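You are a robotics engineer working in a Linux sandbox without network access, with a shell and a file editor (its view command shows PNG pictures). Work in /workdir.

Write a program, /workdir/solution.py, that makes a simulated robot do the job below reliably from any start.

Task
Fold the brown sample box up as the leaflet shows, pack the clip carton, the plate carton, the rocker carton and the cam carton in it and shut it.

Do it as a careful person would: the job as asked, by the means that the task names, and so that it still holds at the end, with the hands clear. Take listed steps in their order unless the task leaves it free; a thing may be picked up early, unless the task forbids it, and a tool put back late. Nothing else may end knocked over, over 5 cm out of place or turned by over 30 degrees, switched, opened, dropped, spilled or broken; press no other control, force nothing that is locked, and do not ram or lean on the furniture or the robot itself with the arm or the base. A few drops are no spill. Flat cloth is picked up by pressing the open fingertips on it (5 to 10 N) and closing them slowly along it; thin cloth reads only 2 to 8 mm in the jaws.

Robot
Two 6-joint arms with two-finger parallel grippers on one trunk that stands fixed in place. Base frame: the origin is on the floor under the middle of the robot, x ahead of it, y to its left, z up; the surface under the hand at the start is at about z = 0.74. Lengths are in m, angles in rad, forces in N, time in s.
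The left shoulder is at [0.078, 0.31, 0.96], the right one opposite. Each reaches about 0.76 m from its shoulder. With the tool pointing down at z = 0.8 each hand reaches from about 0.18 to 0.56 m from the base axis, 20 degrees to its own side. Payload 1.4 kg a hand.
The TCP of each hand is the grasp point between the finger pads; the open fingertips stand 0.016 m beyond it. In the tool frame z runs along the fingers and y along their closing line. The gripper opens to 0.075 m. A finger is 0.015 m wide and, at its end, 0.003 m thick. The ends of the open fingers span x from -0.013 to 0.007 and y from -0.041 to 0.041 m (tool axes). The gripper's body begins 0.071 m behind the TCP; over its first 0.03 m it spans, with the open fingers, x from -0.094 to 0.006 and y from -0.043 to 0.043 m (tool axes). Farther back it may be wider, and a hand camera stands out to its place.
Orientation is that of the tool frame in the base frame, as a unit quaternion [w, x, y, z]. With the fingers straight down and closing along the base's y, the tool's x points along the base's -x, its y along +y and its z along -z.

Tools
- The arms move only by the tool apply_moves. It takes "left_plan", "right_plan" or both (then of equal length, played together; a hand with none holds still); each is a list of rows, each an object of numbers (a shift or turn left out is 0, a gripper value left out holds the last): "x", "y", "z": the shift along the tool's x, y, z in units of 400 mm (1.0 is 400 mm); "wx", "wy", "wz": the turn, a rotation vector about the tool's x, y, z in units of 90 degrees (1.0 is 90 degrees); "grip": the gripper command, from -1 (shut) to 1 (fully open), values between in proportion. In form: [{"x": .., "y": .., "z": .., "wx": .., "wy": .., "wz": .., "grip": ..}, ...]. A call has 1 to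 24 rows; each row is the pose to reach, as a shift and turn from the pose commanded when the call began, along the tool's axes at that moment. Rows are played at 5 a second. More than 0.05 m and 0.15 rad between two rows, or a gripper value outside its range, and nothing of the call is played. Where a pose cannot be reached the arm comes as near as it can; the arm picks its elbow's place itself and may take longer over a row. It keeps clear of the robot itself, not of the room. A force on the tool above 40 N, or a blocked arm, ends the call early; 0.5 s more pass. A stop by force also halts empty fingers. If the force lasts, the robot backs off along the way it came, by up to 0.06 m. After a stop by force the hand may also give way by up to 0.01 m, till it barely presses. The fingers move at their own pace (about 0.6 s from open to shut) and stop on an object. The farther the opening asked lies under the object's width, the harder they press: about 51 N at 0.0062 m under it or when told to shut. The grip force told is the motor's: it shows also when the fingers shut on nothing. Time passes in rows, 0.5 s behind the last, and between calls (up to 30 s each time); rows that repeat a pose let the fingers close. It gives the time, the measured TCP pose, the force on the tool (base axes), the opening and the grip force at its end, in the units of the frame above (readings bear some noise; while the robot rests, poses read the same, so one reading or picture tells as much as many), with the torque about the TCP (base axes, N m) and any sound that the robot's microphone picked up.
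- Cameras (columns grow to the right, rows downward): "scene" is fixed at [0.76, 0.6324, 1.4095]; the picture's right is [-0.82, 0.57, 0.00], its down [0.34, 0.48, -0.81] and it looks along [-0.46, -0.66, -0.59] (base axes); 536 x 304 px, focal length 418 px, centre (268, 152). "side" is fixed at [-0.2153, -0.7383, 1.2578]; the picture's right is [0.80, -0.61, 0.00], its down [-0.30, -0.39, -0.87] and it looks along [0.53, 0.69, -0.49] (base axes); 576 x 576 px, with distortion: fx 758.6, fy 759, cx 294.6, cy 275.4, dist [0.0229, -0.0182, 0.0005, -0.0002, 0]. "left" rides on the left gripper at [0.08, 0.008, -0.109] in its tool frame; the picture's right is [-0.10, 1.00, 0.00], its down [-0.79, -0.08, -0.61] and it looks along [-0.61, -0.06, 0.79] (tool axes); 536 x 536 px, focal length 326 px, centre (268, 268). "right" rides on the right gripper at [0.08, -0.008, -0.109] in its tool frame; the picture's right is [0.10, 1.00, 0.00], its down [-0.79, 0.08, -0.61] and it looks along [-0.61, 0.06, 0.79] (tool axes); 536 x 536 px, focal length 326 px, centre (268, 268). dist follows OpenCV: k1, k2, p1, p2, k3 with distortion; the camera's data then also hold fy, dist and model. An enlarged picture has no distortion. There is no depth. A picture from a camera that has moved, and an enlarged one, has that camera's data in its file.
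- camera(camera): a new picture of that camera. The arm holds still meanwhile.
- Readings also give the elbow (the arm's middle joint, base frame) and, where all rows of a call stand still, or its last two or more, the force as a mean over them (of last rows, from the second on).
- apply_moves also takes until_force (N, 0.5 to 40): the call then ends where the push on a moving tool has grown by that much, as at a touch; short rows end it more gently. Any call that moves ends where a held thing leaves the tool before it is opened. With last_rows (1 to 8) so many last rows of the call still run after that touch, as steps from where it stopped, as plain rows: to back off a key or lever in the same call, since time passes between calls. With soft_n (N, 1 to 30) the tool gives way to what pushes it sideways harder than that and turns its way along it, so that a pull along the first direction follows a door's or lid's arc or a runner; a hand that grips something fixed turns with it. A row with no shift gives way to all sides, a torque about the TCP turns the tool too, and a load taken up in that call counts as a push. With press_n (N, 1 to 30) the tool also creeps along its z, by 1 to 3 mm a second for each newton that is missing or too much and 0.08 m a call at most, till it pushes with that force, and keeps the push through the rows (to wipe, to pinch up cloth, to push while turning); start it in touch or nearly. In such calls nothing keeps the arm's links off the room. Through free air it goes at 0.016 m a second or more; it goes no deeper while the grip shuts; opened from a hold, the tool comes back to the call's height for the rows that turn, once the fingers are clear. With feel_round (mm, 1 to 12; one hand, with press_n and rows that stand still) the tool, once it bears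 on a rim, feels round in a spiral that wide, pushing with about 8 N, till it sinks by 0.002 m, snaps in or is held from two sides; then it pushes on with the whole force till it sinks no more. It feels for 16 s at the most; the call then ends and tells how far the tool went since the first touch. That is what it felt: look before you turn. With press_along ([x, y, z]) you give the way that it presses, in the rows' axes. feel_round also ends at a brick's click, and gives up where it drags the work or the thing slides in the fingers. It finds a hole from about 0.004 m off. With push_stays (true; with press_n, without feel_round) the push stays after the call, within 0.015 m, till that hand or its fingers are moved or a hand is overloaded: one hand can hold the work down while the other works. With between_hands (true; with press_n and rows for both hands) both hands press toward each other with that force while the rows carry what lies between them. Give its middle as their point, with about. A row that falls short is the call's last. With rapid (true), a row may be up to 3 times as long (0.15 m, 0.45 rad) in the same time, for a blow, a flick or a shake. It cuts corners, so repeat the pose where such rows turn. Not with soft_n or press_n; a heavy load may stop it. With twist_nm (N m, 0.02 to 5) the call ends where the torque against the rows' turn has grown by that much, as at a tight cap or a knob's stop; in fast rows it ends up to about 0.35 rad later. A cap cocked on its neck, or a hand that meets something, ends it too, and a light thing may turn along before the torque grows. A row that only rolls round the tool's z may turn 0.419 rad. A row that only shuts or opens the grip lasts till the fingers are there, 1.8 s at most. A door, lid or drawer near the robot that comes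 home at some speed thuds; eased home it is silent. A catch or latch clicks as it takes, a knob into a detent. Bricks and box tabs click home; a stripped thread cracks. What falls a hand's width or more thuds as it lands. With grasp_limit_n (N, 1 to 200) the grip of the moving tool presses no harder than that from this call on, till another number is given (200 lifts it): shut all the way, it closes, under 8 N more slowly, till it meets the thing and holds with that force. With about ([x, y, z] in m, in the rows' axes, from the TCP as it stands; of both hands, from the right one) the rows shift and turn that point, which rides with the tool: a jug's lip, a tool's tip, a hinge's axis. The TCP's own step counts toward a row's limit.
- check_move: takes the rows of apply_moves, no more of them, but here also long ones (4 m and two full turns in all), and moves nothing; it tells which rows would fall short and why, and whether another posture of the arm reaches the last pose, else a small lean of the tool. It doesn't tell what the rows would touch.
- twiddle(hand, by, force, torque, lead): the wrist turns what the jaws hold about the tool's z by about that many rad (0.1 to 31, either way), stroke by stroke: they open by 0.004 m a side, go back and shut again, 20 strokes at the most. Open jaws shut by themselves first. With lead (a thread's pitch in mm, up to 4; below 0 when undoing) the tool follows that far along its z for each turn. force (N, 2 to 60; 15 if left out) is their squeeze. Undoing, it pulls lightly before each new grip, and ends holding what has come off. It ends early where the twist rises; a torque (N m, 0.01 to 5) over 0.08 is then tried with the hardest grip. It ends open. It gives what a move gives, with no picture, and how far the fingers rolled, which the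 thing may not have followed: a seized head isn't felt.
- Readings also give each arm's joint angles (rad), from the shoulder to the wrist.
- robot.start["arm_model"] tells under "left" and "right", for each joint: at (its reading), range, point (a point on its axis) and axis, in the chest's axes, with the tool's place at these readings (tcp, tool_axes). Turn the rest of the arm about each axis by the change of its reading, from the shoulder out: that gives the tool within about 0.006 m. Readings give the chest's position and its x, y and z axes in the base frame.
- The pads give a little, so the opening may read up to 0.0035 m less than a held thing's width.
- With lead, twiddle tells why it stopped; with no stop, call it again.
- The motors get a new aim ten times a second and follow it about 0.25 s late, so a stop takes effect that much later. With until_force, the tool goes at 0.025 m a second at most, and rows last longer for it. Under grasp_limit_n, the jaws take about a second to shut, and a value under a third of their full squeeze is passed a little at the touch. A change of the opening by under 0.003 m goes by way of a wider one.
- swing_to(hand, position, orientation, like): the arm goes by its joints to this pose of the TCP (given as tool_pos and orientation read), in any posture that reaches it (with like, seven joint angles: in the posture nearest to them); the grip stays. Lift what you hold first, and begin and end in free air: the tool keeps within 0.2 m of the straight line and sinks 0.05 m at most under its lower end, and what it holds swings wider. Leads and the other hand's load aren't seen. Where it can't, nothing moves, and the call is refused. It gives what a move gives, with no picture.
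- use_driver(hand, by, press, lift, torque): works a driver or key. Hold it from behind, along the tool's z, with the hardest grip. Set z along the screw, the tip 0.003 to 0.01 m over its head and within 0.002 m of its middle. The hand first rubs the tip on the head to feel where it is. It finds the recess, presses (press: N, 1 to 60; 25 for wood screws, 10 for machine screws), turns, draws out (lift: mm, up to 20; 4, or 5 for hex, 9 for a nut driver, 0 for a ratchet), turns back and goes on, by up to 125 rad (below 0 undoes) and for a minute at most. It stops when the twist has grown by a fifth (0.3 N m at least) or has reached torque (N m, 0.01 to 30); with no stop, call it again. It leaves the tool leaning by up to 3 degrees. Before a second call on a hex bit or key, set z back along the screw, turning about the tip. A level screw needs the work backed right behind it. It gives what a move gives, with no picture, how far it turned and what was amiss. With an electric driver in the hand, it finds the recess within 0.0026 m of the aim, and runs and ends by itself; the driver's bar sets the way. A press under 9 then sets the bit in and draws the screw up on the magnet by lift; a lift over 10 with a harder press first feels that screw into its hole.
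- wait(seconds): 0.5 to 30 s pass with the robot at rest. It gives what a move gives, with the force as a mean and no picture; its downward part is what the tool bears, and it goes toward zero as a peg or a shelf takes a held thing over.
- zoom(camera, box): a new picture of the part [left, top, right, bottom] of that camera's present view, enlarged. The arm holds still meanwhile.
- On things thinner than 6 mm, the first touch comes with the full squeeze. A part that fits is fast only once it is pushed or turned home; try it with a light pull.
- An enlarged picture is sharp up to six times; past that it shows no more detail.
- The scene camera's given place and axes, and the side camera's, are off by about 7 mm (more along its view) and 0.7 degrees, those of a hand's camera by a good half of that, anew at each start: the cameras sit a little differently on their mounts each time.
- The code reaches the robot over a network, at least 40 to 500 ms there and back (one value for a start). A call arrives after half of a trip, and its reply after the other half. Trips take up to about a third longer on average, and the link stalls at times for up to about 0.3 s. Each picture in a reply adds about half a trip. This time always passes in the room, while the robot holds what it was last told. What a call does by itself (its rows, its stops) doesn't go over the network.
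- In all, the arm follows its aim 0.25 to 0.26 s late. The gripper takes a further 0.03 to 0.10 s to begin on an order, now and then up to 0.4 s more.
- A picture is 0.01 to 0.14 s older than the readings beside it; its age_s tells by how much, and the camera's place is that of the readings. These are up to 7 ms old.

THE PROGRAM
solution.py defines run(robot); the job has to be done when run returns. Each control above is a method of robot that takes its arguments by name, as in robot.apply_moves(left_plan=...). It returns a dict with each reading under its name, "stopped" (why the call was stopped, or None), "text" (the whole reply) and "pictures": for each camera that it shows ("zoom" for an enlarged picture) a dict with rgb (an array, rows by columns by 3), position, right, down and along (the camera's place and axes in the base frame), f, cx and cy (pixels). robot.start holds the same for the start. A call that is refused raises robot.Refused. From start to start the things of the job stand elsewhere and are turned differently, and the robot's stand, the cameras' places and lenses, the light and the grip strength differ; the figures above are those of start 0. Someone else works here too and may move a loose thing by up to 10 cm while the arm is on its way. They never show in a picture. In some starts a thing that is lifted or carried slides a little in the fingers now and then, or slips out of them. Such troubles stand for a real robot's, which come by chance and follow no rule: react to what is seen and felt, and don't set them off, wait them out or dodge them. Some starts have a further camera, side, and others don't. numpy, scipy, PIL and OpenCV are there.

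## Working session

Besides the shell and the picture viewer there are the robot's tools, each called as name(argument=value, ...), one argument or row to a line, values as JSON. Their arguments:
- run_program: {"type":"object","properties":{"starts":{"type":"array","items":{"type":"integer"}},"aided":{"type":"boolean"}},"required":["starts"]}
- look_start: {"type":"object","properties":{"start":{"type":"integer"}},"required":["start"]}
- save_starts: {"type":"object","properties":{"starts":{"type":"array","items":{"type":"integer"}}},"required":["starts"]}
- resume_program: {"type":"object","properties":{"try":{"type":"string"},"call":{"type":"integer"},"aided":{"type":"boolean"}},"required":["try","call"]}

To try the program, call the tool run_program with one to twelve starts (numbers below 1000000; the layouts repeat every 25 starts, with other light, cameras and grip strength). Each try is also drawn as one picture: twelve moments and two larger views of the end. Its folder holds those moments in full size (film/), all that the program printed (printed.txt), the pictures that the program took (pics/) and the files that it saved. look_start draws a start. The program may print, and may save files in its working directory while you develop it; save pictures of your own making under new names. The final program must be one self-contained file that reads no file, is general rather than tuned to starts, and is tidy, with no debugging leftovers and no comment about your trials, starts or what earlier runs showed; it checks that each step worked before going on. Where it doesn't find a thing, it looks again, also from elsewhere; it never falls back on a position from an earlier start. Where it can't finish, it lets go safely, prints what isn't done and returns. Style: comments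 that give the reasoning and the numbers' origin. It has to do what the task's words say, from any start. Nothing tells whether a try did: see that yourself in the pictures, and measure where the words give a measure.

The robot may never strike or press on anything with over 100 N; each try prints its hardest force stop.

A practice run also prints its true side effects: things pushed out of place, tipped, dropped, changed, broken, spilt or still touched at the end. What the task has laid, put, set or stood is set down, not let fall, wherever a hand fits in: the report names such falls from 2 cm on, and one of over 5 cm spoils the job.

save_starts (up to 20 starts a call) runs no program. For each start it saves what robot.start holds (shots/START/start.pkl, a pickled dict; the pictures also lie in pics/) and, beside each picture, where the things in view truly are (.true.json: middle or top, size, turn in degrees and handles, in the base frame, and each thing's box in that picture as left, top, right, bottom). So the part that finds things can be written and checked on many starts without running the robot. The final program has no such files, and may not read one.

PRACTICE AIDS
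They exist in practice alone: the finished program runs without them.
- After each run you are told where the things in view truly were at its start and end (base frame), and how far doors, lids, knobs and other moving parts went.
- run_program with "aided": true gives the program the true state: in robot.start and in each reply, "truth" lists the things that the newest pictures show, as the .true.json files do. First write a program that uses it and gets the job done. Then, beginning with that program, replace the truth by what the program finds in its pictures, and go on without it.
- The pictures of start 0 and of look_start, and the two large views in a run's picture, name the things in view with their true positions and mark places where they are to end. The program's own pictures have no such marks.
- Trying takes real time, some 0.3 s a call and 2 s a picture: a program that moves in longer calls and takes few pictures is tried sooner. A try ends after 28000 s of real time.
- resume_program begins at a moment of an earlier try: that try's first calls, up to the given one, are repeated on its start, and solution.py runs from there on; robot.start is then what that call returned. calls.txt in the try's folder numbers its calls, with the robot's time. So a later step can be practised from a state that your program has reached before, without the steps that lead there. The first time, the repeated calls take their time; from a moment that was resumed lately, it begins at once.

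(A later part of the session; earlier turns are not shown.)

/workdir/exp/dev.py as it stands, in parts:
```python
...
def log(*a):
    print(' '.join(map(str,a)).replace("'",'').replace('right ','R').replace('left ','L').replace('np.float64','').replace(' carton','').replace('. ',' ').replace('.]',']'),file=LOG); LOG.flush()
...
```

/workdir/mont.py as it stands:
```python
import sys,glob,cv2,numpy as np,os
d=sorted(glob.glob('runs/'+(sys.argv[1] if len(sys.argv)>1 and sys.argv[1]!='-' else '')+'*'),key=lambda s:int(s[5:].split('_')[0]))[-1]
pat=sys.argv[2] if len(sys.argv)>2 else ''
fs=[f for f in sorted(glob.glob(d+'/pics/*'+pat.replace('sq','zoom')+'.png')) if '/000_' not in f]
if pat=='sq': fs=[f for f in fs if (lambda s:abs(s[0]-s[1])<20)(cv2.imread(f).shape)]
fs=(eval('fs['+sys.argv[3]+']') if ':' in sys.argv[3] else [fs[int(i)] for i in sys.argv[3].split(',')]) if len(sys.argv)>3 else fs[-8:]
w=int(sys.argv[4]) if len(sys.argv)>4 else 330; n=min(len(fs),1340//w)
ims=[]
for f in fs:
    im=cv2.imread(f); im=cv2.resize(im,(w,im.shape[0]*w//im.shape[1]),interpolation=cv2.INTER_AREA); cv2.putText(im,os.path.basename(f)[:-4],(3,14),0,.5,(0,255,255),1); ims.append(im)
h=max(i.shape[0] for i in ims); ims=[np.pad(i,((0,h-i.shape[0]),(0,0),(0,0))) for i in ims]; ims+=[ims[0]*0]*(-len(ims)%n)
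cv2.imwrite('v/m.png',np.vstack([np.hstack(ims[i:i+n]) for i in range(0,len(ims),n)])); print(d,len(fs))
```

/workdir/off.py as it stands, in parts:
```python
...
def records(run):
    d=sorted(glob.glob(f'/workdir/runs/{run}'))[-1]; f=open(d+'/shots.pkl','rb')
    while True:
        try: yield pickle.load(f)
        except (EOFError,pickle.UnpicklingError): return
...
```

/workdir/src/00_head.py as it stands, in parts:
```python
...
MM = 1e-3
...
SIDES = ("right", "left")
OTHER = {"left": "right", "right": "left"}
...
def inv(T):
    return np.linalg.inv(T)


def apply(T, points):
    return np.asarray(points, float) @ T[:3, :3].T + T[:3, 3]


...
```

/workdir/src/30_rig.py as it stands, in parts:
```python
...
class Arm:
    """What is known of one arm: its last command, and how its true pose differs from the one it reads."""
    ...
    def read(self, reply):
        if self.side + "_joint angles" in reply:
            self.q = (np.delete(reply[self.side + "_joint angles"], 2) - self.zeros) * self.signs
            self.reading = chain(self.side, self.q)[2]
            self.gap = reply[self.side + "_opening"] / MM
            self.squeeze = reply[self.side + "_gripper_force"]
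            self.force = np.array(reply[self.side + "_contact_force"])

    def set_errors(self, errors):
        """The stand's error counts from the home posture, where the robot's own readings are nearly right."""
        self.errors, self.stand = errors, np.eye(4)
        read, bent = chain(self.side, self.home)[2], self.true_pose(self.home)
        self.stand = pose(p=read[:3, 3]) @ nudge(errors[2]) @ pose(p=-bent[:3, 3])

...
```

View /workdir/v/m.png

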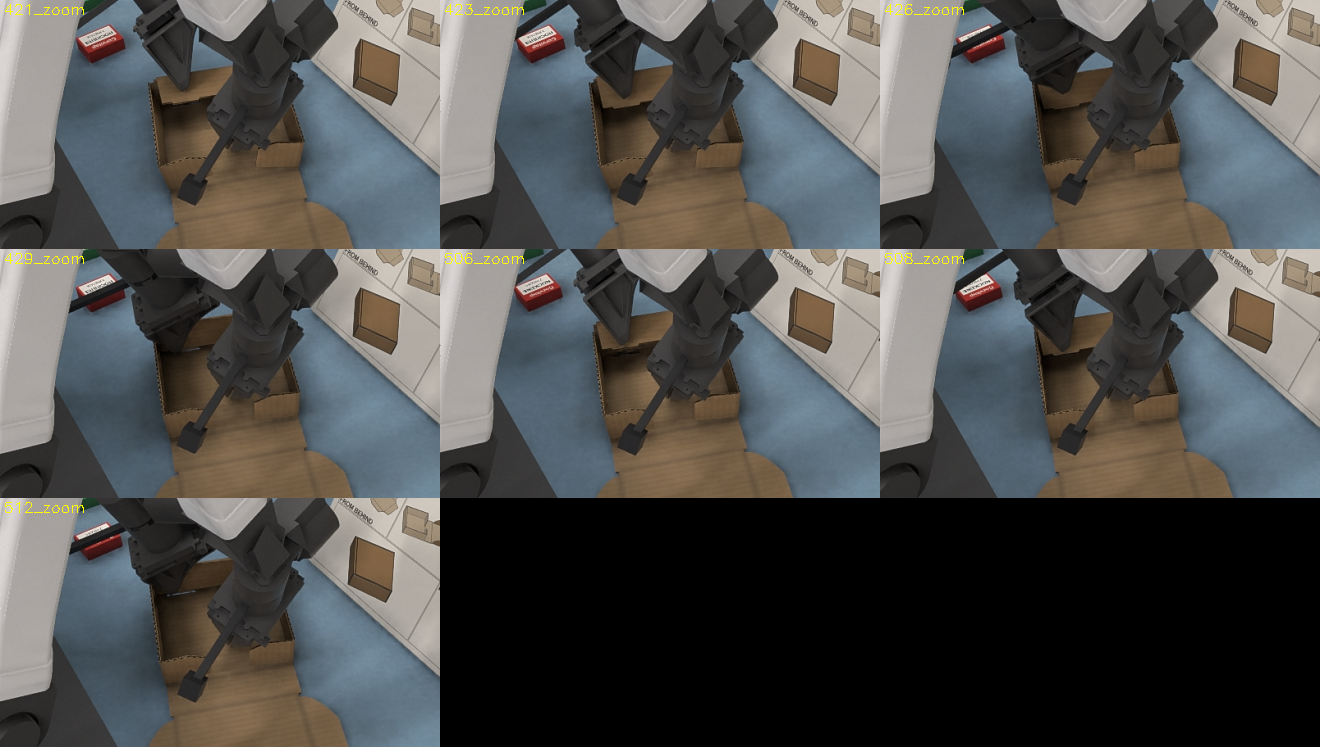

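```bash
cd /workdir && cat tr.py; cat src/20_box.py | sed -n 1,75p; cat src/30_rig.py
```

```text
"""tr.py run first last [side]: fingertip places (box frame) by call"""
from off import *
import re,json
run,a,b=sys.argv[1],int(sys.argv[2]),int(sys.argv[3]); S={}
for r in records(run):
    if r['kind']=='start': arms={h:Arm(h,r['start']) for h in SIDES}
    if r['kind']=='cal': [arms[h].set_errors(r['errors'][h]) for h in SIDES]
    if r.get('call',1e9)<=a: S=r
    if r.get('call',0)>a: break
for blk in re.split(r'\n(?=\d+ [a-z_]+ )',open(f'runs/{run}/texts.txt').read()):
    n=int(blk.split()[0])
    if a<=n<=b and 'joint angles' in blk:
        d={l.split(':')[0]:json.loads(l.split(':')[1]) for l in blk.split('\n') if l.startswith(('left_','right_'))}; o=[]
        for h in (sys.argv[4:] or SIDES):
            A=arms[h]; A.read(d); T=inv(S['box'])@A.pose
            o.append(f"{h[0]} {(apply(T,(0,0,.016))/MM).round().astype(int)} g{A.gap:.0f} sq{A.squeeze:.0f} F{(inv(S['box'])[:3,:3]@A.force).round().astype(int)}")
        print(n,blk.split()[1][:5],*[re.sub(' +',' ',x) for x in o],*[l for l in blk.split('\n') if 'heard' in l])
# ---------------------------------------------------------------- the box

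# The blank as measured in the hand cameras' pictures, in mm. Its frame lies on the table under the middle
# of the base, with y toward the front wall and x toward the left side. A panel has a parent, the direction
# in which it leads away from its crease, where the crease and its far edge lie in that direction, and an outline.
Panel = namedtuple("Panel", "parent out crease edge outline")
CARD = 3.0
HALF_BASE, WALL, LID = 76.5, 45.0, 143.0


def make_panels():
    def both_halves(*half):
        return np.array(half + tuple((-x, y) for x, y in half[::-1]))

    panels = {
        "base": Panel(None, Y, 0, 0, both_halves((76.5, -76.5), (76.5, 76.5))),
        "front wall": Panel("base", Y, 76.5, 121.5, both_halves((76.5, 76.5), (78, 82), (78, 121.5))),
        "wall top": Panel("front wall", Y, 121.5, 128.5, both_halves((73.2, 121.5), (73.2, 128.5))),
        "inner wall": Panel("wall top", Y, 128.5, 170.5, both_halves(
            (73.2, 128.5), (70.5, 170.5), (59, 170.5), (57, 173.5), (27, 173.5), (25, 170.5))),
        "back wall": Panel("base", -Y, 76.5, 121.5, both_halves((76.5, -121.5), (76.5, -76.5))),
        "lid": Panel("back wall", -Y, 121.5, 264.5, both_halves((72.3, -264.5), (72.3, -121.5))),
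        "lid flap": Panel("lid", -Y, 264.5, 301, both_halves((55.7, -301), (67.3, -264.5))),
    }
    for name, s in (("left", 1), ("right", -1)):
        def mirrored(*corners):
            return (np.array(corners) * (s, 1))[::s]

        side = name + " side"
        panels[side] = Panel("base", s * X, 76.5, 121.5, mirrored(
            (76.5, -73.5), (121.5, -73.5), (121.5, 73.5), (76.5, 73.5)))
        panels[name + " front ear"] = Panel(side, Y, 73.5, 131.5, mirrored(
            (79.6, 73.5), (119.5, 73.5), (119.5, 110.6), (110, 131.5), (79.6, 131.5)))
        panels[name + " back ear"] = Panel(side, -Y, 73.5, 125, mirrored(
            (79.6, -73.5), (79.6, -125), (110, -125), (119.5, -105.5), (119.5, -73.5)))
        panels[name + " lid wing"] = Panel("lid", s * X, 72.3, 109.3, mirrored(
            (72.3, -257.3), (109.3, -243.3), (109.3, -168.5), (102, -155.5), (94, -142), (87.7, -134.8),
            (80.5, -129.7), (72.3, -128)))
    return panels


PANELS = make_panels()
FLAT = dict.fromkeys(PANELS, 0.0)
STOPS_SQUARE = ("left side", "right side", "front wall", "wall top", "back wall", "lid")  # these go no farther than 90 degrees


def is_locked(folds):
    """A front wall that isn't locked springs back to some 50 degrees."""
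    return folds["front wall"] > 80


def is_shut(folds):
    return folds["back wall"] + folds["lid"] > 174


def loose(folds):
    """The panels that have been bent and can still move."""
    return [name for name in PANELS if folds[name] > 5 and (not is_locked(folds) or "lid" in name or name == "back wall")]


def hidden(folds):
    """The panels that can't be seen for others."""
    names = ["wall top", "inner wall", "left front ear", "right front ear"] * bool(is_locked(folds))
    return names + ["left back ear", "right back ear", "left lid wing", "right lid wing", "lid flap"] * bool(is_shut(folds))


def panel_poses(folds):
    """For each panel, the pose that takes it from the flat blank to where these fold angles put it."""
    poses = {None: np.eye(4)}
    for name, panel in PANELS.items():
        hinge = (panel.out * panel.crease + Z * CARD / 2) * MM
        axis = np.array([panel.out[1], -panel.out[0], 0])
        poses[name] = poses[panel.parent] @ turned(hinge, axis * folds[name] * DEG)
    del poses[None]
    return poses
# ---------------------------------------------------------------- driving the arms

# One pose of a motion: the tool's pose, the opening expected and the one asked for (mm), and the force
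# that the hand is to push with (N) at a point of the tool.
Key = namedtuple("Key", "T gap grip force at")


def key(R, point, place, gap, grip=None, force=(0, 0, 0), at=None):
    """The tool turned by R, with its point (mm, tool frame) at a place (mm)."""
    T = pose(R, (np.asarray(place, float) - R @ point) * MM)
    return Key(T, gap, gap if grip is None else grip, np.asarray(force, float),
               np.asarray(point if at is None else at, float) * MM)


def stacked(keys):
    """Many keys as one whose fields are arrays."""
    return Key(*map(np.array, zip(*keys)))


def raised(k, height):
    """A key lifted by so many mm, with no force."""
    return k._replace(T=pose(p=Z * height * MM) @ k.T, force=np.zeros(3))


def facing(camera_side, lean=0.0, toward=None):
    """Tool axes with the fingers down and the camera toward a bearing, the hand leaning toward another."""
    x = heading(camera_side)
    tipped = rot(np.cross(Z, heading(camera_side if toward is None else toward)) * lean * DEG)
    return tipped @ np.array([x, np.cross(-Z, x), -Z]).T


def foremost(points, direction):
    """The point that lies farthest in a direction, or the mean of those within a millimetre or so of it."""
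    weights = np.exp(points @ direction - (points @ direction).max())
    return weights @ points / weights.sum()


def lowest_corner(R, gap):
    return foremost(np.array([(x, s * (gap / 2 + 1.5), TIP) for x in (-7, 7) for s in (-1, 1)]), -R[2])


def finger_points(R, gap, height):
    """Points along the fingers' outer edges (mm, tool frame), up to so far above their lowest one."""
    back = np.arange(0, 60, 2)
    points = np.vstack([np.c_[x, s * (gap / 2 + 2 + 0.2 * back), TIP - back] for x in (7 + 0 * back, -8 - 0.78 * back) for s in (-1, 1)])
    return points[points @ R[2] < (points @ R[2]).min() + height]


# An arm's errors, in rad and m. Rows: the joints' offsets, their sag per N m of load, the pose of the arm's stand,
# and that of the camera's mount. This type of arm leans back by a degree, and its wrist's joints are the soft ones.
USUAL_ERRORS = np.array([[0] * 6, [0, 0.6, 0.4, 8, 15, 15], [0, -18, 0, 0, 0, -1], [0] * 6]) / 1000
ERROR_SPREAD = np.array([[6, 16, 16, 36, 30, 40], [1, 1, 2, 5, 15, 70], [8, 6, 4, 2, 2, 2.5], [7, 6, 6, 3, 3, 6]]) / 1000


class Arm:
    """What is known of one arm: its last command, and how its true pose differs from the one it reads."""

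    def __init__(self, side, start):
        self.side = side
        # The readings count some of the left arm's joints the other way, and have a dummy in third place.
        self.signs = np.array((-1, 1, 1, 1, -1, -1) if side == "left" else (1,) * 6)
        self.zeros = np.array((0, 0, 0, 0, math.pi / 2, 0))
        self.home = joints_for(side, pose(facing(180), ARM_BASE[side] + (0.3, 0, -0.11)))
        self.set_errors(USUAL_ERRORS)
        self.read(start)
        self.command, self.grip = self.reading, self.gap
        picture = start["pictures"][side]
        axes = rot(rotvec(np.array([picture["right"], picture["down"], picture["along"]]).T))
        self.mount = inv(self.reading) @ pose(axes, picture["position"])
        self.focal, self.centre = picture["f"], np.array([picture["cx"], picture["cy"]]) - 0.5

    def read(self, reply):
        if self.side + "_joint angles" in reply:
            self.q = (np.delete(reply[self.side + "_joint angles"], 2) - self.zeros) * self.signs
            self.reading = chain(self.side, self.q)[2]
            self.gap = reply[self.side + "_opening"] / MM
            self.squeeze = reply[self.side + "_gripper_force"]
            self.force = np.array(reply[self.side + "_contact_force"])

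    def set_errors(self, errors):
        """The stand's error counts from the home posture, where the robot's own readings are nearly right."""
        self.errors, self.stand = errors, np.eye(4)
        read, bent = chain(self.side, self.home)[2], self.true_pose(self.home)
        self.stand = pose(p=read[:3, 3]) @ nudge(errors[2]) @ pose(p=-bent[:3, 3])

    def true_pose(self, q):
        offset, sag = self.errors[:2]
        return self.stand @ chain(self.side, q + offset + sag * weight_torques(self.side, q))[2]

    def camera_pose(self, q):
        return self.true_pose(q) @ self.mount @ nudge(self.errors[3])

    def project(self, camera, points):
        """Pixels and depths of points, seen from one pose of the hand's camera or from each of many."""
        local = (points - camera[..., None, :3, 3]) @ camera[..., :3, :3]
        return self.centre + self.focal * local[..., :2] / np.maximum(local[..., 2:], 0.01), local[..., 2]

    @property
    def pose(self):
        return self.true_pose(self.q)

    @property
    def balls(self):
        return balls(self.side, joints_for(self.side, self.pose), self.gap)

    def aim(self, frame, k):
        """The joint angles to command so that the tool truly takes a key and pushes as it says."""
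        offset, sag = self.errors[:2]
        T = inv(self.stand) @ frame @ k.T
        q = joints_for(self.side, T)
        push = wind_up(self.side, q, k.force @ frame[:3, :3].T, dot(T[..., :3, :3], k.at[..., None, :]) + T[..., :3, 3])
        return q - offset - sag * weight_torques(self.side, q) + push


class Rig:
    """The robot's calls. Rows count from the commanded pose, so that pose is kept track of here."""

    def __init__(self, robot):
        self.robot = robot
        self.arms = {side: Arm(side, robot.start) for side in SIDES}
        self.clicks = 0

    def call(self, name, **arguments):
        try:
            reply = getattr(self.robot, name)(**arguments)
        except self.robot.Refused as refusal:
            raise Setback(f"{name} was refused: {refusal}") from None
        for arm in self.arms.values():
            arm.read(reply)
        self.clicks += sum(line.count("click") for line in reply["text"].splitlines() if line.startswith("heard"))
        return reply

    def check(self, sides, reply, patient=False):
        """Give up after a stop, unless card has only slid between the jaws."""
        if reply["stopped"]:
            for arm in map(self.arms.get, sides):
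                arm.command, arm.grip = arm.reading, min(arm.grip, arm.gap)
            if not (patient and "left the tool" in reply["text"]):
                raise Setback(reply["stopped"])

    def swing(self, side, q):
        """Go through free air by the joints. The pose is absolute, which also rights the tracked command."""
        arm, T = self.arms[side], chain(side, q)[2]
        x, y, z, w = Rotation.from_matrix(T[:3, :3]).as_quat().tolist()
        try:
            reply = self.call("swing_to", hand=side, position=T[:3, 3].tolist(), orientation=[w, x, y, z],
                              like=np.insert(q * arm.signs + arm.zeros, 2, 0).tolist())
        except Setback:
            self.play({side: [(T, arm.grip) for T in chain(side, np.linspace(arm.q, q, 12)[1:])[2]]}, 30)
        else:
            arm.command = T
            self.check([side], reply)

    def play(self, targets, pace, **options):
        """Take one hand or both through commanded poses with their openings, at most pace mm a row."""
        def rows_needed(A, a, B, b):
            distance, angle = apart(A, B)
            return math.ceil(max(distance / MM / pace, angle / 0.12, abs(b - a) / pace / 2, 1) - 0.001)

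        def row(arm, T, grip):
            D = inv(arm.command) @ T
            numbers = np.r_[D[:3, 3] / 0.4, rotvec(D[:3, :3]) / (90 * DEG), np.clip(2 * grip / FULL_GAP - 1, -1, 1)]
            return dict(zip(("x", "y", "z", "wx", "wy", "wz", "grip"), numbers.tolist()))

        def paced(moments):
            for before, after in zip(moments, moments[1:]):
                legs = [(*a, *b) for a, b in zip(before, after)]
                n = max(rows_needed(*leg) for leg in legs)
                yield from ([(blend(A, B, i / n), a + (b - a) * i / n) for A, a, B, b in legs] for i in range(1, n + 1))

        arms, ahead, stops = [self.arms[side] for side in targets], list(zip(*targets.values())), 0
        while ahead:
            now = [(arm.command, arm.grip) for arm in arms]
            ahead = list(paced([now, *ahead]))
            plans = {arm.side + "_plan": [row(arm, *aim) for aim in track] for arm, track in zip(arms, zip(*ahead[:24]))}
            reply = self.call("apply_moves", **plans, **options)
            # A call whose reply names a row has ended before that row.
            played = min(map(int, re.findall(r"\brow (\d+)", reply["text"])), default=25) - 1
            for arm, aim in zip(arms, [now, *ahead[:played]][-1]):
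                arm.command, arm.grip = aim
            stops += bool(reply["stopped"])
            self.check(targets, reply, stops < 4)
            if "short by" in reply["text"]:
                # A command that is cut short by a little only takes a little off the push.
                if max(apart(arm.command, T)[0] for arm, (T, _) in zip(arms, ahead[-1])) < 0.02:
                    return
                raise Setback("a hand fell short")
            del ahead[:played]

    def go(self, frame, keys, pace=25, **options):
        """Take each hand that is named through its keys."""
        targets = {side: [(chain(side, self.arms[side].aim(frame, k))[2], k.grip) for k in own] for side, own in keys.items()}
        self.play(targets, pace, **options)

    def set_grip(self, side, grip):
        arm = self.arms[side]
        if abs(arm.grip - grip) > 3:
            self.play({side: [(arm.command, grip)]}, 40)
```

```bash
cd /workdir && cat > t66.py <<'E'
"""seating presses of all Rolls"""
from off import *
import re,json,glob
for g in sys.argv[1:]:
  for d in sorted(glob.glob('runs/'+g)):
    run=d[5:]; t=open(d+'/log.txt').read()
    steps=[(int(m[1]),m[2]) for m in re.finditer(r'^#(\d+) (\w+)',t,re.M)]+[(10**6,'')]
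    spans=[(a[0],b[0]) for a,b in zip(steps,steps[1:]) if a[1]=='Roll']
    if not spans: continue
    St={}
    for r in records(run):
        if r['kind']=='start': arms={h:Arm(h,r['start']) for h in SIDES}
        if r['kind']=='cal': [arms[h].set_errors(r['errors'][h]) for h in SIDES]
        if r['kind']=='step' and r['type']=='Roll': St[r['call']]=r
    blks=re.split(r'\n(?=\d+ [a-z_]+ )',open(d+'/texts.txt').read())
    for a,b in spans:
        S=St[a]; out=[]
        for blk in blks:
            n=int(blk.split()[0])
            if a<n<=b and 'joint angles' in blk and 'apply_moves' in blk[:20]:
                dd={l.split(':')[0]:json.loads(l.split(':')[1]) for l in blk.split('\n') if l.startswith(('left_','right_'))}
                P={}
                for h in SIDES:
                    A=arms[h]; A.read(dd); T=inv(S['box'])@A.pose; P[h]=((apply(T,(0,0,.016))/MM).round().astype(int),(inv(S['box'])[:3,:3]@A.force).round().astype(int),A.gap,A.squeeze)
                for h in SIDES:
                    p,F,g_,s=P[h]; q,G,g2,s2=P[OTHER[h]]
                    if (F[2]>20 or 'click' in blk) and p[1]>55 and g_<3 and p[2]>20 and g2<17:
                        j=lambda v:','.join(map(str,v))
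                        out.append(f"{j(p)}/{j(F)} [{j(q[1:])}/{j(G[1:])} s{s2:.0f}]"+('*'*blk.count('click')))
        if out: print(run[:3],run[9:],' | '.join(out))
E
python3 t66.py '073_*' '070_*' | cut -c1-330
```

```text
073 203 65,72,41/-2,-2,28 [71,17/0,-2 s12]
073 211 61,74,46/0,0,28 [76,11/0,-2 s13] | 63,72,45/-2,-2,28 [78,12/1,-3 s8] | 63,72,45/-2,-2,28 [78,11/0,-2 s15] | 63,71,44/-2,0,28 [75,23/1,0 s0] | 65,70,44/-1,-1,28 [74,23/0,1 s24] | 64,70,43/-1,-1,29 [74,26/-1,-1 s1]
073 217 67,72,46/0,-1,28 [75,6/-1,0 s13] | 68,72,45/1,0,29 [75,6/0,-2 s8]**
073 219 66,69,40/1,0,27 [72,23/0,2 s13] | 64,69,39/-2,-3,27 [72,23/0,2 s8]**
073 220 65,70,41/1,1,28 [72,15/0,0 s13]**
073 246 64,69,44/-1,0,30 [71,25/0,0 s8] | 63,70,43/-3,-1,29 [71,25/0,3 s15]
070 179 60,69,42/-1,0,28 [73,12/0,-3 s12] | 63,69,43/2,2,28 [74,12/0,-3 s7] | 60,70,42/1,0,27 [73,12/0,-2 s15] | 59,69,40/-2,-2,28 [72,20/1,-1 s1] | 62,69,42/1,3,29 [74,20/0,2 s6]**
070 196 58,68,39/0,0,27 [70,25/1,3 s13] | 58,68,38/-2,-1,26 [70,25/0,3 s8]**
```

```bash
cd /workdir && python3 tr.py 073_start223 372 386 | cut -c1-150; ls runs/073_start223/pics | tail -14; grep -n "^37[5-9] \|^38[0-2] " runs/073_start223/calls.txt | cut -c1-100; sed -n 1,135p src/50_steps.py
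```

```text
372 apply r [ 6 -14 18] g3 sq0 F[-2 -1 2] l [ 15 58 185] g75 sq0 F[-1 2 -1]
373 apply r [ 4 -17 1] g2 sq0 F[ 1 -1 15] l [ 15 58 185] g75 sq0 F[-1 1 0]
374 apply r [ 4 -17 1] g2 sq0 F[ 2 0 15] l [ 15 59 183] g4 sq0 F[-1 2 -1]
375 swing r [ 4 -17 1] g2 sq0 F[ 0 -1 15] l [-13 185 71] g4 sq0 F[ 2 -2 0]
376 apply r [ 4 -17 1] g2 sq0 F[ 2 0 14] l [-13 185 9] g4 sq0 F[-1 0 2]
377 apply r [ 4 -17 1] g2 sq0 F[ 2 0 14] l [-13 101 68] g75 sq0 F[-1 3 2]
378 apply r [ 4 -18 1] g2 sq0 F[ 1 -1 16] l [-27 89 20] g50 sq0 F[-1 2 1]
379 apply r [ 4 -18 1] g2 sq0 F[ 0 -1 14] l [-26 90 20] g50 sq0 F[ 1 -1 0]
380 apply r [ 5 -15 5] g3 sq0 F[-1 -1 2] l [-26 90 20] g50 sq0 F[0 1 0]
381 apply r [ 5 -15 5] g3 sq0 F[-1 0 2] l [-26 90 20] g75 sq0 F[0 1 0]
382 apply r [ 5 -15 5] g3 sq0 F[ 0 -1 2] l [-29 92 107] g75 sq0 F[ 0 0 -1]
383 apply r [ 4 -12 7] g11 sq0 F[-1 -1 4] l [-29 92 107] g75 sq0 F[ 0 -1 -1]
384 apply r [ 0 -18 105] g12 sq0 F[ 1 0 -1] l [-29 92 107] g75 sq0 F[ 0 0 -1]
385 swing r [ 0 -17 104] g12 sq0 F[-1 0 -1] l [-100 309 195] g75 sq0 F[-2 0 -2]
386 swing r [-87 4 262] g12 sq0 F[-3 0 -3] l [-100 309 195] g75 sq0 F[-1 -1 0]
416_left.json
416_left.png
419_right.json
419_right.png
436_right.json
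436_right.png
439_left.json
439_left.png
442_right.json
442_right.png
459_right.json
459_right.png
462_left.json
462_left.png
375:375 672.0 s swing_to
376:376 673.3 s apply_moves
377:377 677.8 s apply_moves
378:378 681.2 s apply_moves
379:379 682.0 s apply_moves
380:380 683.7 s apply_moves
381:381 685.0 s apply_moves
382:382 687.2 s apply_moves
# ---------------------------------------------------------------- the folding steps

def stays(bent):
    """Where a crease comes to rest after it was bent so far: it gives back 24 degrees and a good quarter of the rest."""
    return max(0.0, 0.73 * (bent - 24))


def jaw_axes(out, sense, tilt, lean):
    """Tool axes for jaws that close across a crease. out leads from the inner finger to the outer one; tilt
    raises the outer finger; lean turns the hand about the closing line, toward its camera."""
    y, z = sense * (out * cos(tilt) + Z * sin(tilt)), out * sin(tilt) - Z * cos(tilt)
    return np.array([np.cross(y, z), y, z]).T @ rot(-Y * lean * DEG)


class Step:
    """A piece of work on the box: its folds before, those that change, the ways to do it and the help it needs."""

    moves = np.eye(4)[None]  # where the step takes its keys along to, in the box frame
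    keeps_off = BEHIND_FINGERS  # the balls that must not meet the box
    final = True  # whether it is to take its panel all the way
    sprung = {}  # where the card springs back to if it doesn't catch

    def __init__(self, name, folds, result, choice, helps=()):
        self.name, self.folds, self.result, self.choice, self.helps = name, dict(folds), result, choice, helps

    def ways(self, *styles):
        return Choice([self.way(*style)._replace(style=style) for style in itertools.product(*styles)])


class Pinch(Step):
    """Bend a panel at the blank's rim with one hand.

    The inner fingertip pins the blank behind the crease while the outer one presses on the panel's edge.
    Tilting the hand about the inner tip then lifts the edge by friction. From a panel that already stands
    high enough, shutting the jaws goes on to fold it over. A flat panel takes three pinches.
    """

    PRESS = 22  # N; with less the inner tip slides

    def __init__(self, folds, name):
        panel, angle, crease = PANELS[name], max(0, folds[name]), PANELS[name].crease
        if name == "inner wall":
            angle, crease = angle + folds["wall top"], PANELS["wall top"].crease
        self.out, self.length, self.angle = panel.out, panel.edge - crease, angle
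        self.middle = panel.out * crease + (-205 * Y if "wing" in name else 0)
        self.rise = self.length * sin(angle)
        self.inset = min(31 if angle < 10 else 52, FULL_GAP - 5 - self.length * cos(angle))
        self.tilt = 30 if angle > 10 or self.length > 40 else 27
        # From a lower start the edge meets the rubber pad too squarely to slide along it.
        self.folding = angle > 29 and name != "inner wall"
        self.bent = self.tilt + self.span(self.tilt)[0]
        self.final = name == "inner wall" or self.folding and (self.inset >= 42 or "flap" in name)
        if self.folding:
            # A short inset leaves the fingertip no lever. At 135 degrees a side's ears run into the blank.
            # The flap has to stay springy, since only its push on the inner wall keeps the lid shut.
            self.bent = 105 if "flap" in name else 125 if self.inset < 42 else 152 if "side" in name else 178
        ways = self.ways((1, -1), (0, 8, 16))
        result = {name: min(stays(135) if "side" in name else 90, stays(self.bent))}
        super().__init__(name, folds, {"wall top": 16} if name == "inner wall" else result, ways)

    def span(self, tilt):
        """The angle between panel and closing line, and the opening, while the edge sticks to the finger."""
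        steep = math.asin(min(0.9, (self.rise + self.inset * sin(tilt)) / self.length)) / DEG
        steep = max(steep, self.angle)
        return steep, self.length * cos(steep) + self.inset * cos(tilt)

    def way(self, sense, lean):
        def at(tilt, gap, press=0, grip=None, pull=0, share=0, height=CARD):
            tip = np.array([7 if lean else 0, -sense * gap / 2, TIP])
            return key(jaw_axes(self.out, sense, tilt, lean), tip, self.middle - self.inset * self.out + height * Z,
                       gap, grip, -press * Z - pull * self.out, tip + share * sense * gap * Y)

        # At a flat panel the outer tip goes down onto the table, a card's thickness lower, and bears some of the press.
        low, share = (-2.3, 0.12) if self.angle < 10 else (0, 0)
        first, last = self.span(0)[1], self.span(self.tilt)[1]
        phases = {
            "above": [at(low, FULL_GAP, height=70)],
            "near": [at(low, FULL_GAP, height=max(15, self.rise + 10))],
            "press": [at(low, FULL_GAP), at(low, FULL_GAP, 6, share=share), at(low, FULL_GAP, self.PRESS, share=share)],
            "grip": [at(low, gap, self.PRESS, share=share) for gap in np.arange(70, first, -5)]
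            + [at(low, first, self.PRESS, first - 10, 3, share)] * 3,
            "lift": [at(tilt, self.span(tilt)[1], self.PRESS, self.span(tilt)[1] - 20, 5 - 5 * tilt / self.tilt)
                     for tilt in np.linspace(low + 5, self.tilt, 6)],
        }
        if self.folding:
            # Once the panel lies flat on the outer finger, that finger's tip goes round the crease with it.
            def beyond(angle, pull):
                radius = self.inset * sin(self.tilt)
                ahead, up = self.inset + radius * cos(angle), radius * sin(angle)
                gap = math.hypot(ahead, up)
                return at(math.atan2(up, ahead) / DEG, gap, self.PRESS, gap - 2, pull, -0.3 * cos(angle))

            shutting = np.linspace(last - 15, self.inset * cos(self.tilt), 4)
            fold = [at(self.tilt, gap, self.PRESS, gap - 3, 5) for gap in shutting]
            fold += [beyond(angle, 6 * sin(angle)) for angle in np.linspace(90 + self.tilt, self.bent, 5)]
            phases["fold"] = fold + fold[-1:] * 7 + [at(self.tilt, gap, self.PRESS) for gap in (last - 10, last, last + 5)]
        phases["open"] = [at(self.tilt, FULL_GAP, self.PRESS / 2)]
        phases["leave"] = [at(self.tilt, FULL_GAP, height=15), at(10, FULL_GAP, height=75)]
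        return Way(phases, lean * 4e-4)

    def run(self, hands):
        hands.go("near")
        hands.go("press", 5)
        # A flat edge needs a hard squeeze to stick to the finger; later on that would only shift the blank.
        hands.go("grip", 40, grasp_limit_n=18 if self.angle < 10 else 9)
        hands.go("lift", 40)
        if self.folding:
            hands.go("fold", 40, grasp_limit_n=20)
        hands.go("open", 6)
        hands.go("leave")


@functools.lru_cache
def holds(ear):
    """Ways to grip an ear's side at its other end and to press it on the table."""
    away, across, ways = -PANELS[ear].out, PANELS[PANELS[ear].parent].out, []
    for sense, lean in itertools.product((1, -1), (-15, 0, 15, 28, 40)):
        R = rot(np.cross(Z, across) * Ear.SIDE_LEAN * DEG) @ facing(bearing(sense * away), lean, bearing(away))
        fingers = (finger_points(R, 3, 22) - (0, 0, TIP)) @ R.T
        place = (64 - (fingers @ away).max()) * away + (HALF_BASE + 2.5) * across + 25 * Z
        wide, shut = (key(R, (0, 0, TIP), place, *jaws) for jaws in ((40,), (3, 0, -8 * Z)))
        ways.append(Way({"above": [raised(wide, 60)], "down": [shut]}, abs(lean) * 1e-4))
    return Choice(ways)


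class Ear(Step):
    """Sweep an ear round with the shut fingers. The other hand holds the side, which is limp and would only tip."""

    SIDE_LEAN = 6  # degrees outward, which keeps the ear's lower edge off the blank
    HEIGHT = 18  # of the fingertips

    def __init__(self, folds, name):
        panel = PANELS[name]
        self.along, self.across = panel.out, PANELS[panel.parent].out
        self.corner = (HALF_BASE + 3) * self.across + panel.crease * self.along
```

```bash
cd /workdir && ls runs/073_start223/pics/*.png | tail -16 | xargs -n1 basename | tr '\n' ' '; python3 mont.py 073_start223 t -12: 330; grep -n "^37[6-8] " -A22 runs/073_start223/texts.txt | grep -v "right_\|chest\|elbow\|torque" | cut -c1-150 | head -40
```

```text
366_left.png 369_right.png 378_left.png 380_right.png 384_right.png 392_right.png 394_right.png 397_right.png 413_right.png 416_left.png 419_right.png 436_right.png 439_left.png 442_right.png 459_right.png 462_left.png runs/073_start223 12
5741:376 apply_moves time: 673.3
5742-left_tool_pos: [0.3541, 0.0324, 0.779]
5743-left_orientation: [0.251, -0.072, 0.913, -0.314]
5744-left_contact_force: [-0.9, 0.2, 2.3]
5746-left_opening: 0.0041
5747-left_gripper_force: 0.0
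5748-left_joint angles: [0.588, 0.496, 0.0, 2.482, -0.649, 1.403, 0.819]
5758-left joints allow a turn about the tool's z of: [2.967, -1.222]
5761:377 apply_moves time: 677.8
5762-left_tool_pos: [0.3531, -0.053, 0.8375]
5763-left_orientation: [0.248, -0.073, 0.906, -0.334]
5764-left_contact_force: [-1.1, 2.7, 1.8]
5766-left_opening: 0.0751
5767-left_gripper_force: 0.1
5768-left_joint angles: [0.778, 0.414, 0.0, 2.244, -0.375, 1.515, 0.965]
5778-left joints allow a turn about the tool's z of: [3.142, -1.047]
5781:378 apply_moves time: 681.2
5782-left_tool_pos: [0.3404, -0.068, 0.7898]
5783-left_orientation: [0.222, -0.076, 0.934, -0.27]
5784-left_contact_force: [-1.4, 1.9, 0.8]
5786-left_opening: 0.0502
5787-left_gripper_force: 0.3
5788-left_joint angles: [0.852, 0.565, 0.0, 2.129, -0.267, 1.602, 1.002]
5798-left joints allow a turn about the tool's z of: [3.142, -1.047]
5801-379 apply_moves time: 682.0
5802-left_tool_pos: [0.3409, -0.0674, 0.79]
5803-left_orientation: [0.222, -0.077, 0.934, -0.27]
```

View /workdir/v/m.png

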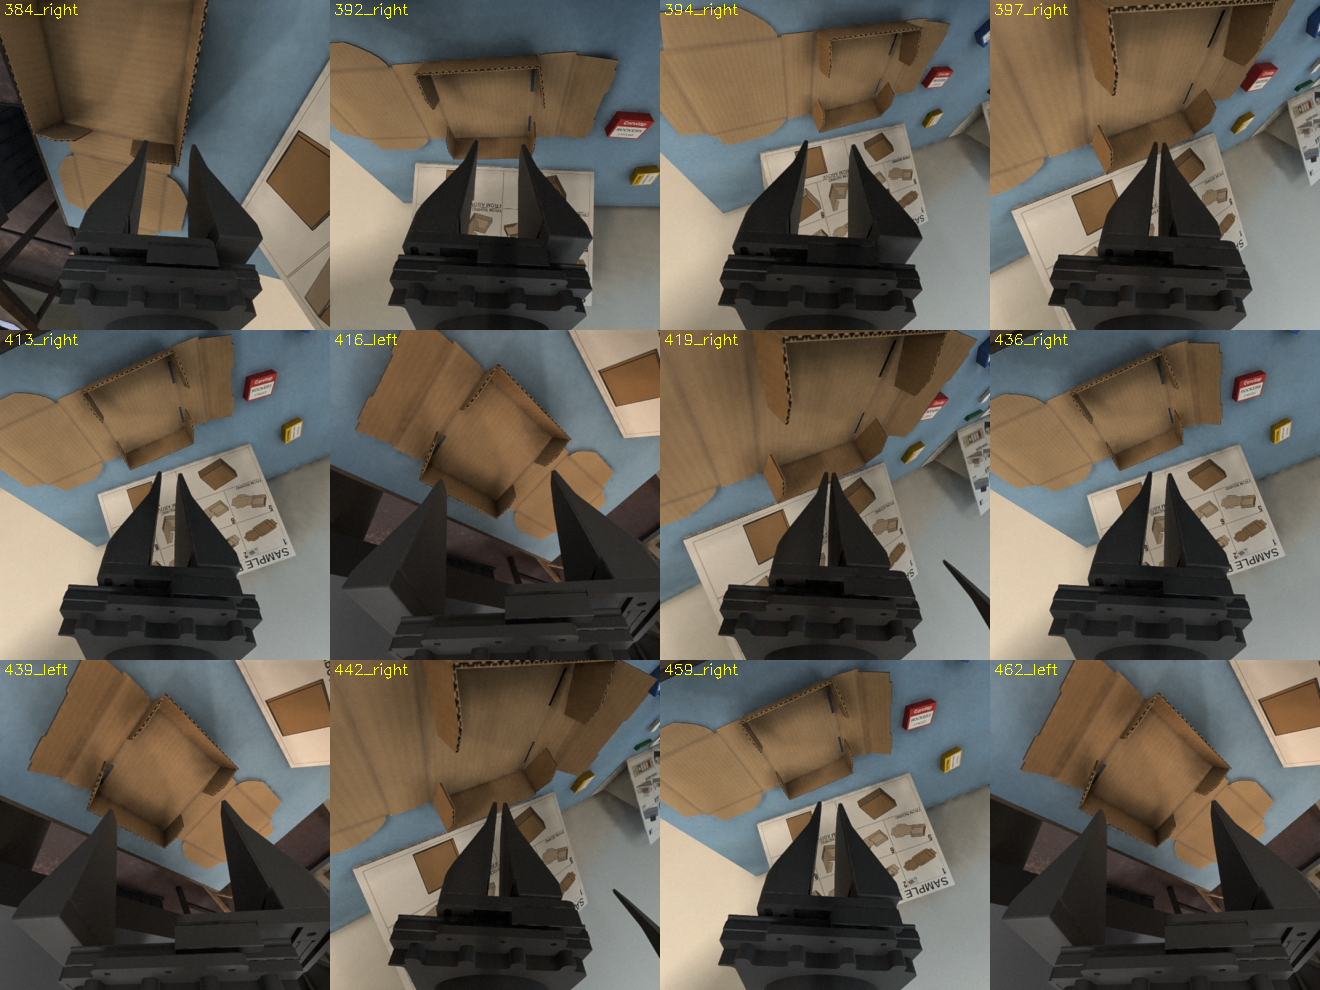

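```bash
cd /workdir && cat src/65_scene.py
```

```text
# ---------------------------------------------------------------- looking

def lookouts(arm):
    """Some thousand postures from which a hand's camera looks down at the table."""
    low, high = (-1.3, -0.6, 0.6, math.pi - 1.1, -0.8, -1.9), (1.3, 1.3, 2.7, math.pi + 0.5, 0.8, 1.9)
    q = np.random.default_rng(0).uniform(low, high, (30000, 6))
    q[:, 3] -= q[:, 1] + q[:, 2]  # what was drawn is the hand's whole pitch
    x, _, z = chain(arm.side, q)[2][:, :3, 3].T
    return q[(joint_room(q) > 0.1) & (x > 0.2) & (z > TABLE + 0.1) & (z < TABLE + 0.42)]


class Scene:
    """What is known of the things on the table."""

    def __init__(self):
        self.ground, self.box, self.folds, self.cartons = Unknown, on_table(0.4, 0, 0), dict(FLAT), {}

    @property
    def packed(self):
        """The cartons that lie in the box, with their poses in its frame."""
        local = {name: inv(self.box) @ carton for name, carton in self.cartons.items()}
        return {name: T for name, T in local.items() if is_locked(self.folds) and lies_inside(T)}

    @property
    def slots(self):
        """A place in the box for each carton, so that those which are packed lie nearest to theirs."""
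        packed, slots = self.packed, [pose(p=np.array((*slot, CARD)) * MM) for slot in SLOTS]
        return min((dict(zip(CARTON_COLOURS, order)) for order in itertools.permutations(slots)),
                   key=lambda places: sum(apart(places[name], carton)[0] for name, carton in packed.items()))

    @property
    def missing(self):
        return [name for name in CARTON_COLOURS if name not in self.cartons]

    @property
    def panels(self):
        return folded(self.box, self.folds)

    @property
    def shape(self):
        return Shape(numbers_of(self.box, self.folds))

    def move_box(self, box):
        self.cartons.update({name: box @ T for name, T in self.packed.items()})
        self.box = box


class Eyes:
    """Takes the hands' cameras to where they see best, and keeps the scene up to date."""

    def __init__(self, mover):
        self.mover, self.arms, self.scene = mover, mover.arms, mover.scene
        self.lookouts = {side: lookouts(arm) for side, arm in self.arms.items()}
        self.alarmed = False

    def picture(self, side):
        picture = self.mover.rig.call("camera", camera=side)["pictures"][side]
        return View(self.arms[side], self.arms[OTHER[side]], picture)

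    def in_sight(self, side, points):
        """For each lookout: which points it has in the clear part of its picture, and where its camera is."""
        arm = self.arms[side]
        cameras = arm.camera_pose(self.lookouts[side])
        pixels, depths = arm.project(cameras, points)
        aside, row = abs(pixels[..., 0] - arm.centre[0]), pixels[..., 1]
        steep = unit(cameras[:, None, :3, 3] - points)[..., 2] > 0.5
        return (depths > 0.1) & (aside < 255) & (row > 12) & (row < FINGERTIP_ROW + aside / 4) & steep, cameras[:, :3, 3]

    def look_from(self, side, merits, target=None):
        """A view from the best lookout that the arm can get to."""
        postures = self.lookouts[side][np.argsort(-merits)[:1500]]
        postures = postures[self.mover.planner.free_room(side, postures, FULL_GAP, alone=True) > 0.025]
        for q in postures[:20]:
            try:
                needed = balls(side, np.linspace(self.arms[side].q, q, 5)[1:], FULL_GAP)
                if target is not None:
                    needed = np.vstack([needed, needed[-1:] + 0.7 * (target - needed[-1, 0])])
                self.mover.make_room(OTHER[side], needed)
                self.mover.swing(side, q)
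                return self.picture(side)
            except Setback:
                self.mover.let_go()
        raise Setback(f"the {side} camera can't get a view")

    def survey(self):
        """Views that together cover all within reach."""
        spots = np.array([(x, y, TABLE) for x in np.arange(0.2, 0.9, 0.05) for y in np.arange(-0.7, 0.75, 0.05)])
        spots = spots[np.hypot(spots[:, 0], np.maximum(abs(spots[:, 1]) - 0.25, 0)) < 0.87]
        views, wanted = [], np.ones(len(spots))
        for side in SIDES * 3:
            self.mover.rig.set_grip(side, 4)
            sight = self.in_sight(side, spots)[0]
            views.append(self.look_from(side, sight @ wanted))
            wanted *= 1 - 0.8 * sample(views[-1].free, views[-1].pixels(spots))
        return views

    def align(self, views, matches):
        """Take the newest views into the calibration, first roughly and then ever more finely."""
        scene, new = self.scene, views[len(matches):]
        for reach in (24, 12, 5, 3):
            shifts = [view.offset(scene.panels, 80) if reach == 24 else 0 for view in new]
            found = [view.match(scene.box, FLAT, reach, shift) for view, shift in zip(new, shifts)]
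            scene.box = calibrate(self.arms, views, matches + found, scene.box, reach / 6)
        matches += found

    def calibrating_views(self):
        """Find the blank, and learn the arms' errors from many views of it."""
        scene, views, matches = self.scene, self.survey(), []
        scene.box, share = find_box(views, FLAT, range(-180, 180, 6))
        if share < 0.3:
            raise Setback("the blank is not in sight")
        self.align(views, matches)
        scene.ground = Ground(views, scene.box, scene.panels)
        rim = np.vstack(scene.panels)[::3]
        for side in SIDES:
            sight, places = self.in_sight(side, rim[rim[:, 0] > 0.17])
            good = np.minimum(sight.mean(1), 0.6) * 20 - 10 * np.maximum(places[:, 2] - TABLE - 0.3, 0)
            for _ in range(10):
                # The less a posture is like the earlier ones, the more it tells.
                novelty = cdist(self.lookouts[side], [view.q for view in views if view.arm.side == side], "seuclidean",
                                V=self.lookouts[side].var(0)).min(1)
                views.append(self.look_from(side, good + novelty))
                self.align(views, matches)
        scene.box = calibrate(self.arms, views, [view.match(scene.box, FLAT, 3) for view in views], scene.box, 0.5)
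        if sum(scene.shape.doubt(view) > 0.2 for view in views) > 1:
            raise Setback("the views of the blank disagree; it may have been moved")
        return views

    def get_bearings(self):
        scene = self.scene
        for arm in self.arms.values():
            arm.set_errors(USUAL_ERRORS)
        views = self.calibrating_views()
        scene.cartons = {name: carton for name in CARTON_COLOURS if (carton := find_carton(views, name, scene.panels)) is not None}
        for name in scene.missing:
            self.search_for(name)
        own_things = scene.panels + [apply(carton, 1.4 * CARTON_CORNERS) for carton in scene.cartons.values()]
        scene.ground = Ground(views, scene.box, own_things)

    def views_of(self, points, most, steepness=2):
        """Ever more views of some points, each from another direction; steepness is the worth of one from straight above."""
        middle, views = points.mean(0), []
        sights = {side: self.in_sight(side, points) for side in SIDES}
        while len(views) < most:
            merits = {}
            for side, (sight, places) in sights.items():
                directions, earlier = unit(places - middle), [-Z] + [unit(view.camera[:3, 3] - middle) for view in views]
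                novelty = np.minimum(cdist(directions, earlier).min(1), 0.7)
                effort = 8 * np.linalg.norm(places - middle, axis=1) + 0.2 * abs(self.lookouts[side] - self.arms[side].q).max(1)
                merits[side] = 10 * sight.mean(1) + 4 * novelty + steepness * directions[:, 2] - effort
            side = max(SIDES, key=lambda side: merits[side].max())
            views.append(self.look_from(side, merits[side], middle))
            yield views

    def look_at_box(self, guesses, unsure):
        """Look from ever more sides until the box's place and the angles of the unsure panels are known."""
        scene = self.scene
        corners = dict(zip(PANELS, scene.shape.placed(SLABS)))
        points = np.vstack([own[::4] for own in corners.values()] + [corners[name] for name in unsure[:1] * 4])
        guesses = [numbers_of(scene.box, scene.folds), *guesses]
        enough = np.r_[0.0012, 0.0012, 0.5, [2.5 if name in unsure[:1] else np.inf for name in PANELS]]
        for views in itertools.islice(self.views_of(points[points[:, 0] > BEAM[1, 0]], 5), 1, None):
            numbers, spread = fit_shape(views, guesses, unsure)
            shape = Shape(numbers)
            doubt = np.mean([shape.doubt(view) for view in views])
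            if doubt < 0.08 and (spread < enough).all():
                break
            if doubt > 0.08:
                guesses += [numbers, numbers_of(find_box(views, shape.folds, numbers[2] + np.arange(-60, 61, 6))[0], shape.folds)]
                unsure = list(dict.fromkeys(unsure + loose(shape.folds)))
        if doubt > 0.25 or spread[:2].max() > 0.004:
            scene.move_box(find_box(self.survey(), scene.folds, range(-180, 180, 6))[0])
            raise Setback("the box doesn't look as it should")
        scene.move_box(shape.box)
        scene.folds = shape.folds
        self.note_cartons(views)

    def note_cartons(self, views):
        """Bring up to date the loose cartons that these views show, and forget those whose places are bare."""
        cartons = self.scene.cartons
        for name in cartons.keys() - self.scene.packed.keys():
            found, spot = find_carton(views, name, self.scene.panels, cartons[name]), apply(cartons[name], CARTON_CORNERS * (0.6, 0.6, 1))
            if found is not None:
                cartons[name] = found
            elif any(view.sees(spot).all() and sample(np.float32(view.table), view.pixels(spot)).mean() > 0.6 for view in views):
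                self.look_at_carton(name)

    def look_inside(self):
        """Bring the packed cartons up to date, if the lid leaves them in sight."""
        if self.scene.folds["back wall"] + self.scene.folds["lid"] < 110:
            for name in self.scene.packed:
                self.look_at_carton(name)

    def look_at_carton(self, name, *other_places):
        """Look for a carton where it should be, then at the other places, then everywhere."""
        scene = self.scene
        for near in (scene.cartons[name], *other_places):
            for views in self.views_of(apply(near, CARTON_CORNERS * (3, 4, 1)), 3, 20 if name in scene.packed else 2):
                if (found := find_carton(views[-1:], name, scene.panels, near)) is not None:
                    scene.cartons[name] = found
                    if name in scene.packed:
                        # Measured from the box in the same view, its place is free of the arm's error.
                        scene.cartons[name] = scene.box @ inv(self.shape_in(views[-1]).box) @ found
                    return
        del scene.cartons[name]
        self.search_for(name)

    def search_for(self, name):
        """Look over the whole table, and closer at whatever has a carton's colour."""
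        for spot in spots_of(self.survey(), name)[:4]:
            near = on_table(*spot, 0)
            for views in self.views_of(apply(near, CARTON_CORNERS * (3, 4, 1)), 2):
                if (found := find_carton(views, name, self.scene.panels, near)) is not None:
                    self.scene.cartons[name] = found
                    return

    def shape_in(self, view):
        """The box, folded about as is known, at the place where one view shows it."""
        folds = self.scene.folds
        give = [4 if name in loose(folds) else 0.01 for name in PANELS]
        return Shape(refine([view], numbers_of(self.scene.box, folds), np.r_[0.008, 0.008, 2, give], (14, 6, 3))[0])

    def box_from(self, view):
        """Where the box lies for a hand that is just above its work. It has to be about where it was seen before."""
        shape = self.shape_in(view)
        alarmed = apart(shape.box, self.scene.box)[0] > 0.011 or shape.doubt(view) > 0.15
        # A second alarm right after the box was looked at again is this one view's fault.
        self.alarmed = alarmed and not self.alarmed
        if self.alarmed:
            raise Setback("the box has been moved")
        return self.scene.box if alarmed else shape.box

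    def confirm(self, side, name):
        """Look at a carton from just above, and tell whether it lies near enough to where it was for the plan to hold."""
        scene = self.scene
        carton, found = scene.cartons[name], find_carton([self.picture(side)], name, scene.panels, scene.cartons[name])
        if found is None:
            raise Setback(f"the {name} is gone")
        scene.cartons[name] = min(found, found @ pose(rot(Z * math.pi)), key=lambda T: apart(carton, T)[1])
        self.alarmed = np.greater(apart(carton, scene.cartons[name]), np.multiply((0.012, 12 * DEG), 1 + self.alarmed)).any()
        return not self.alarmed
```

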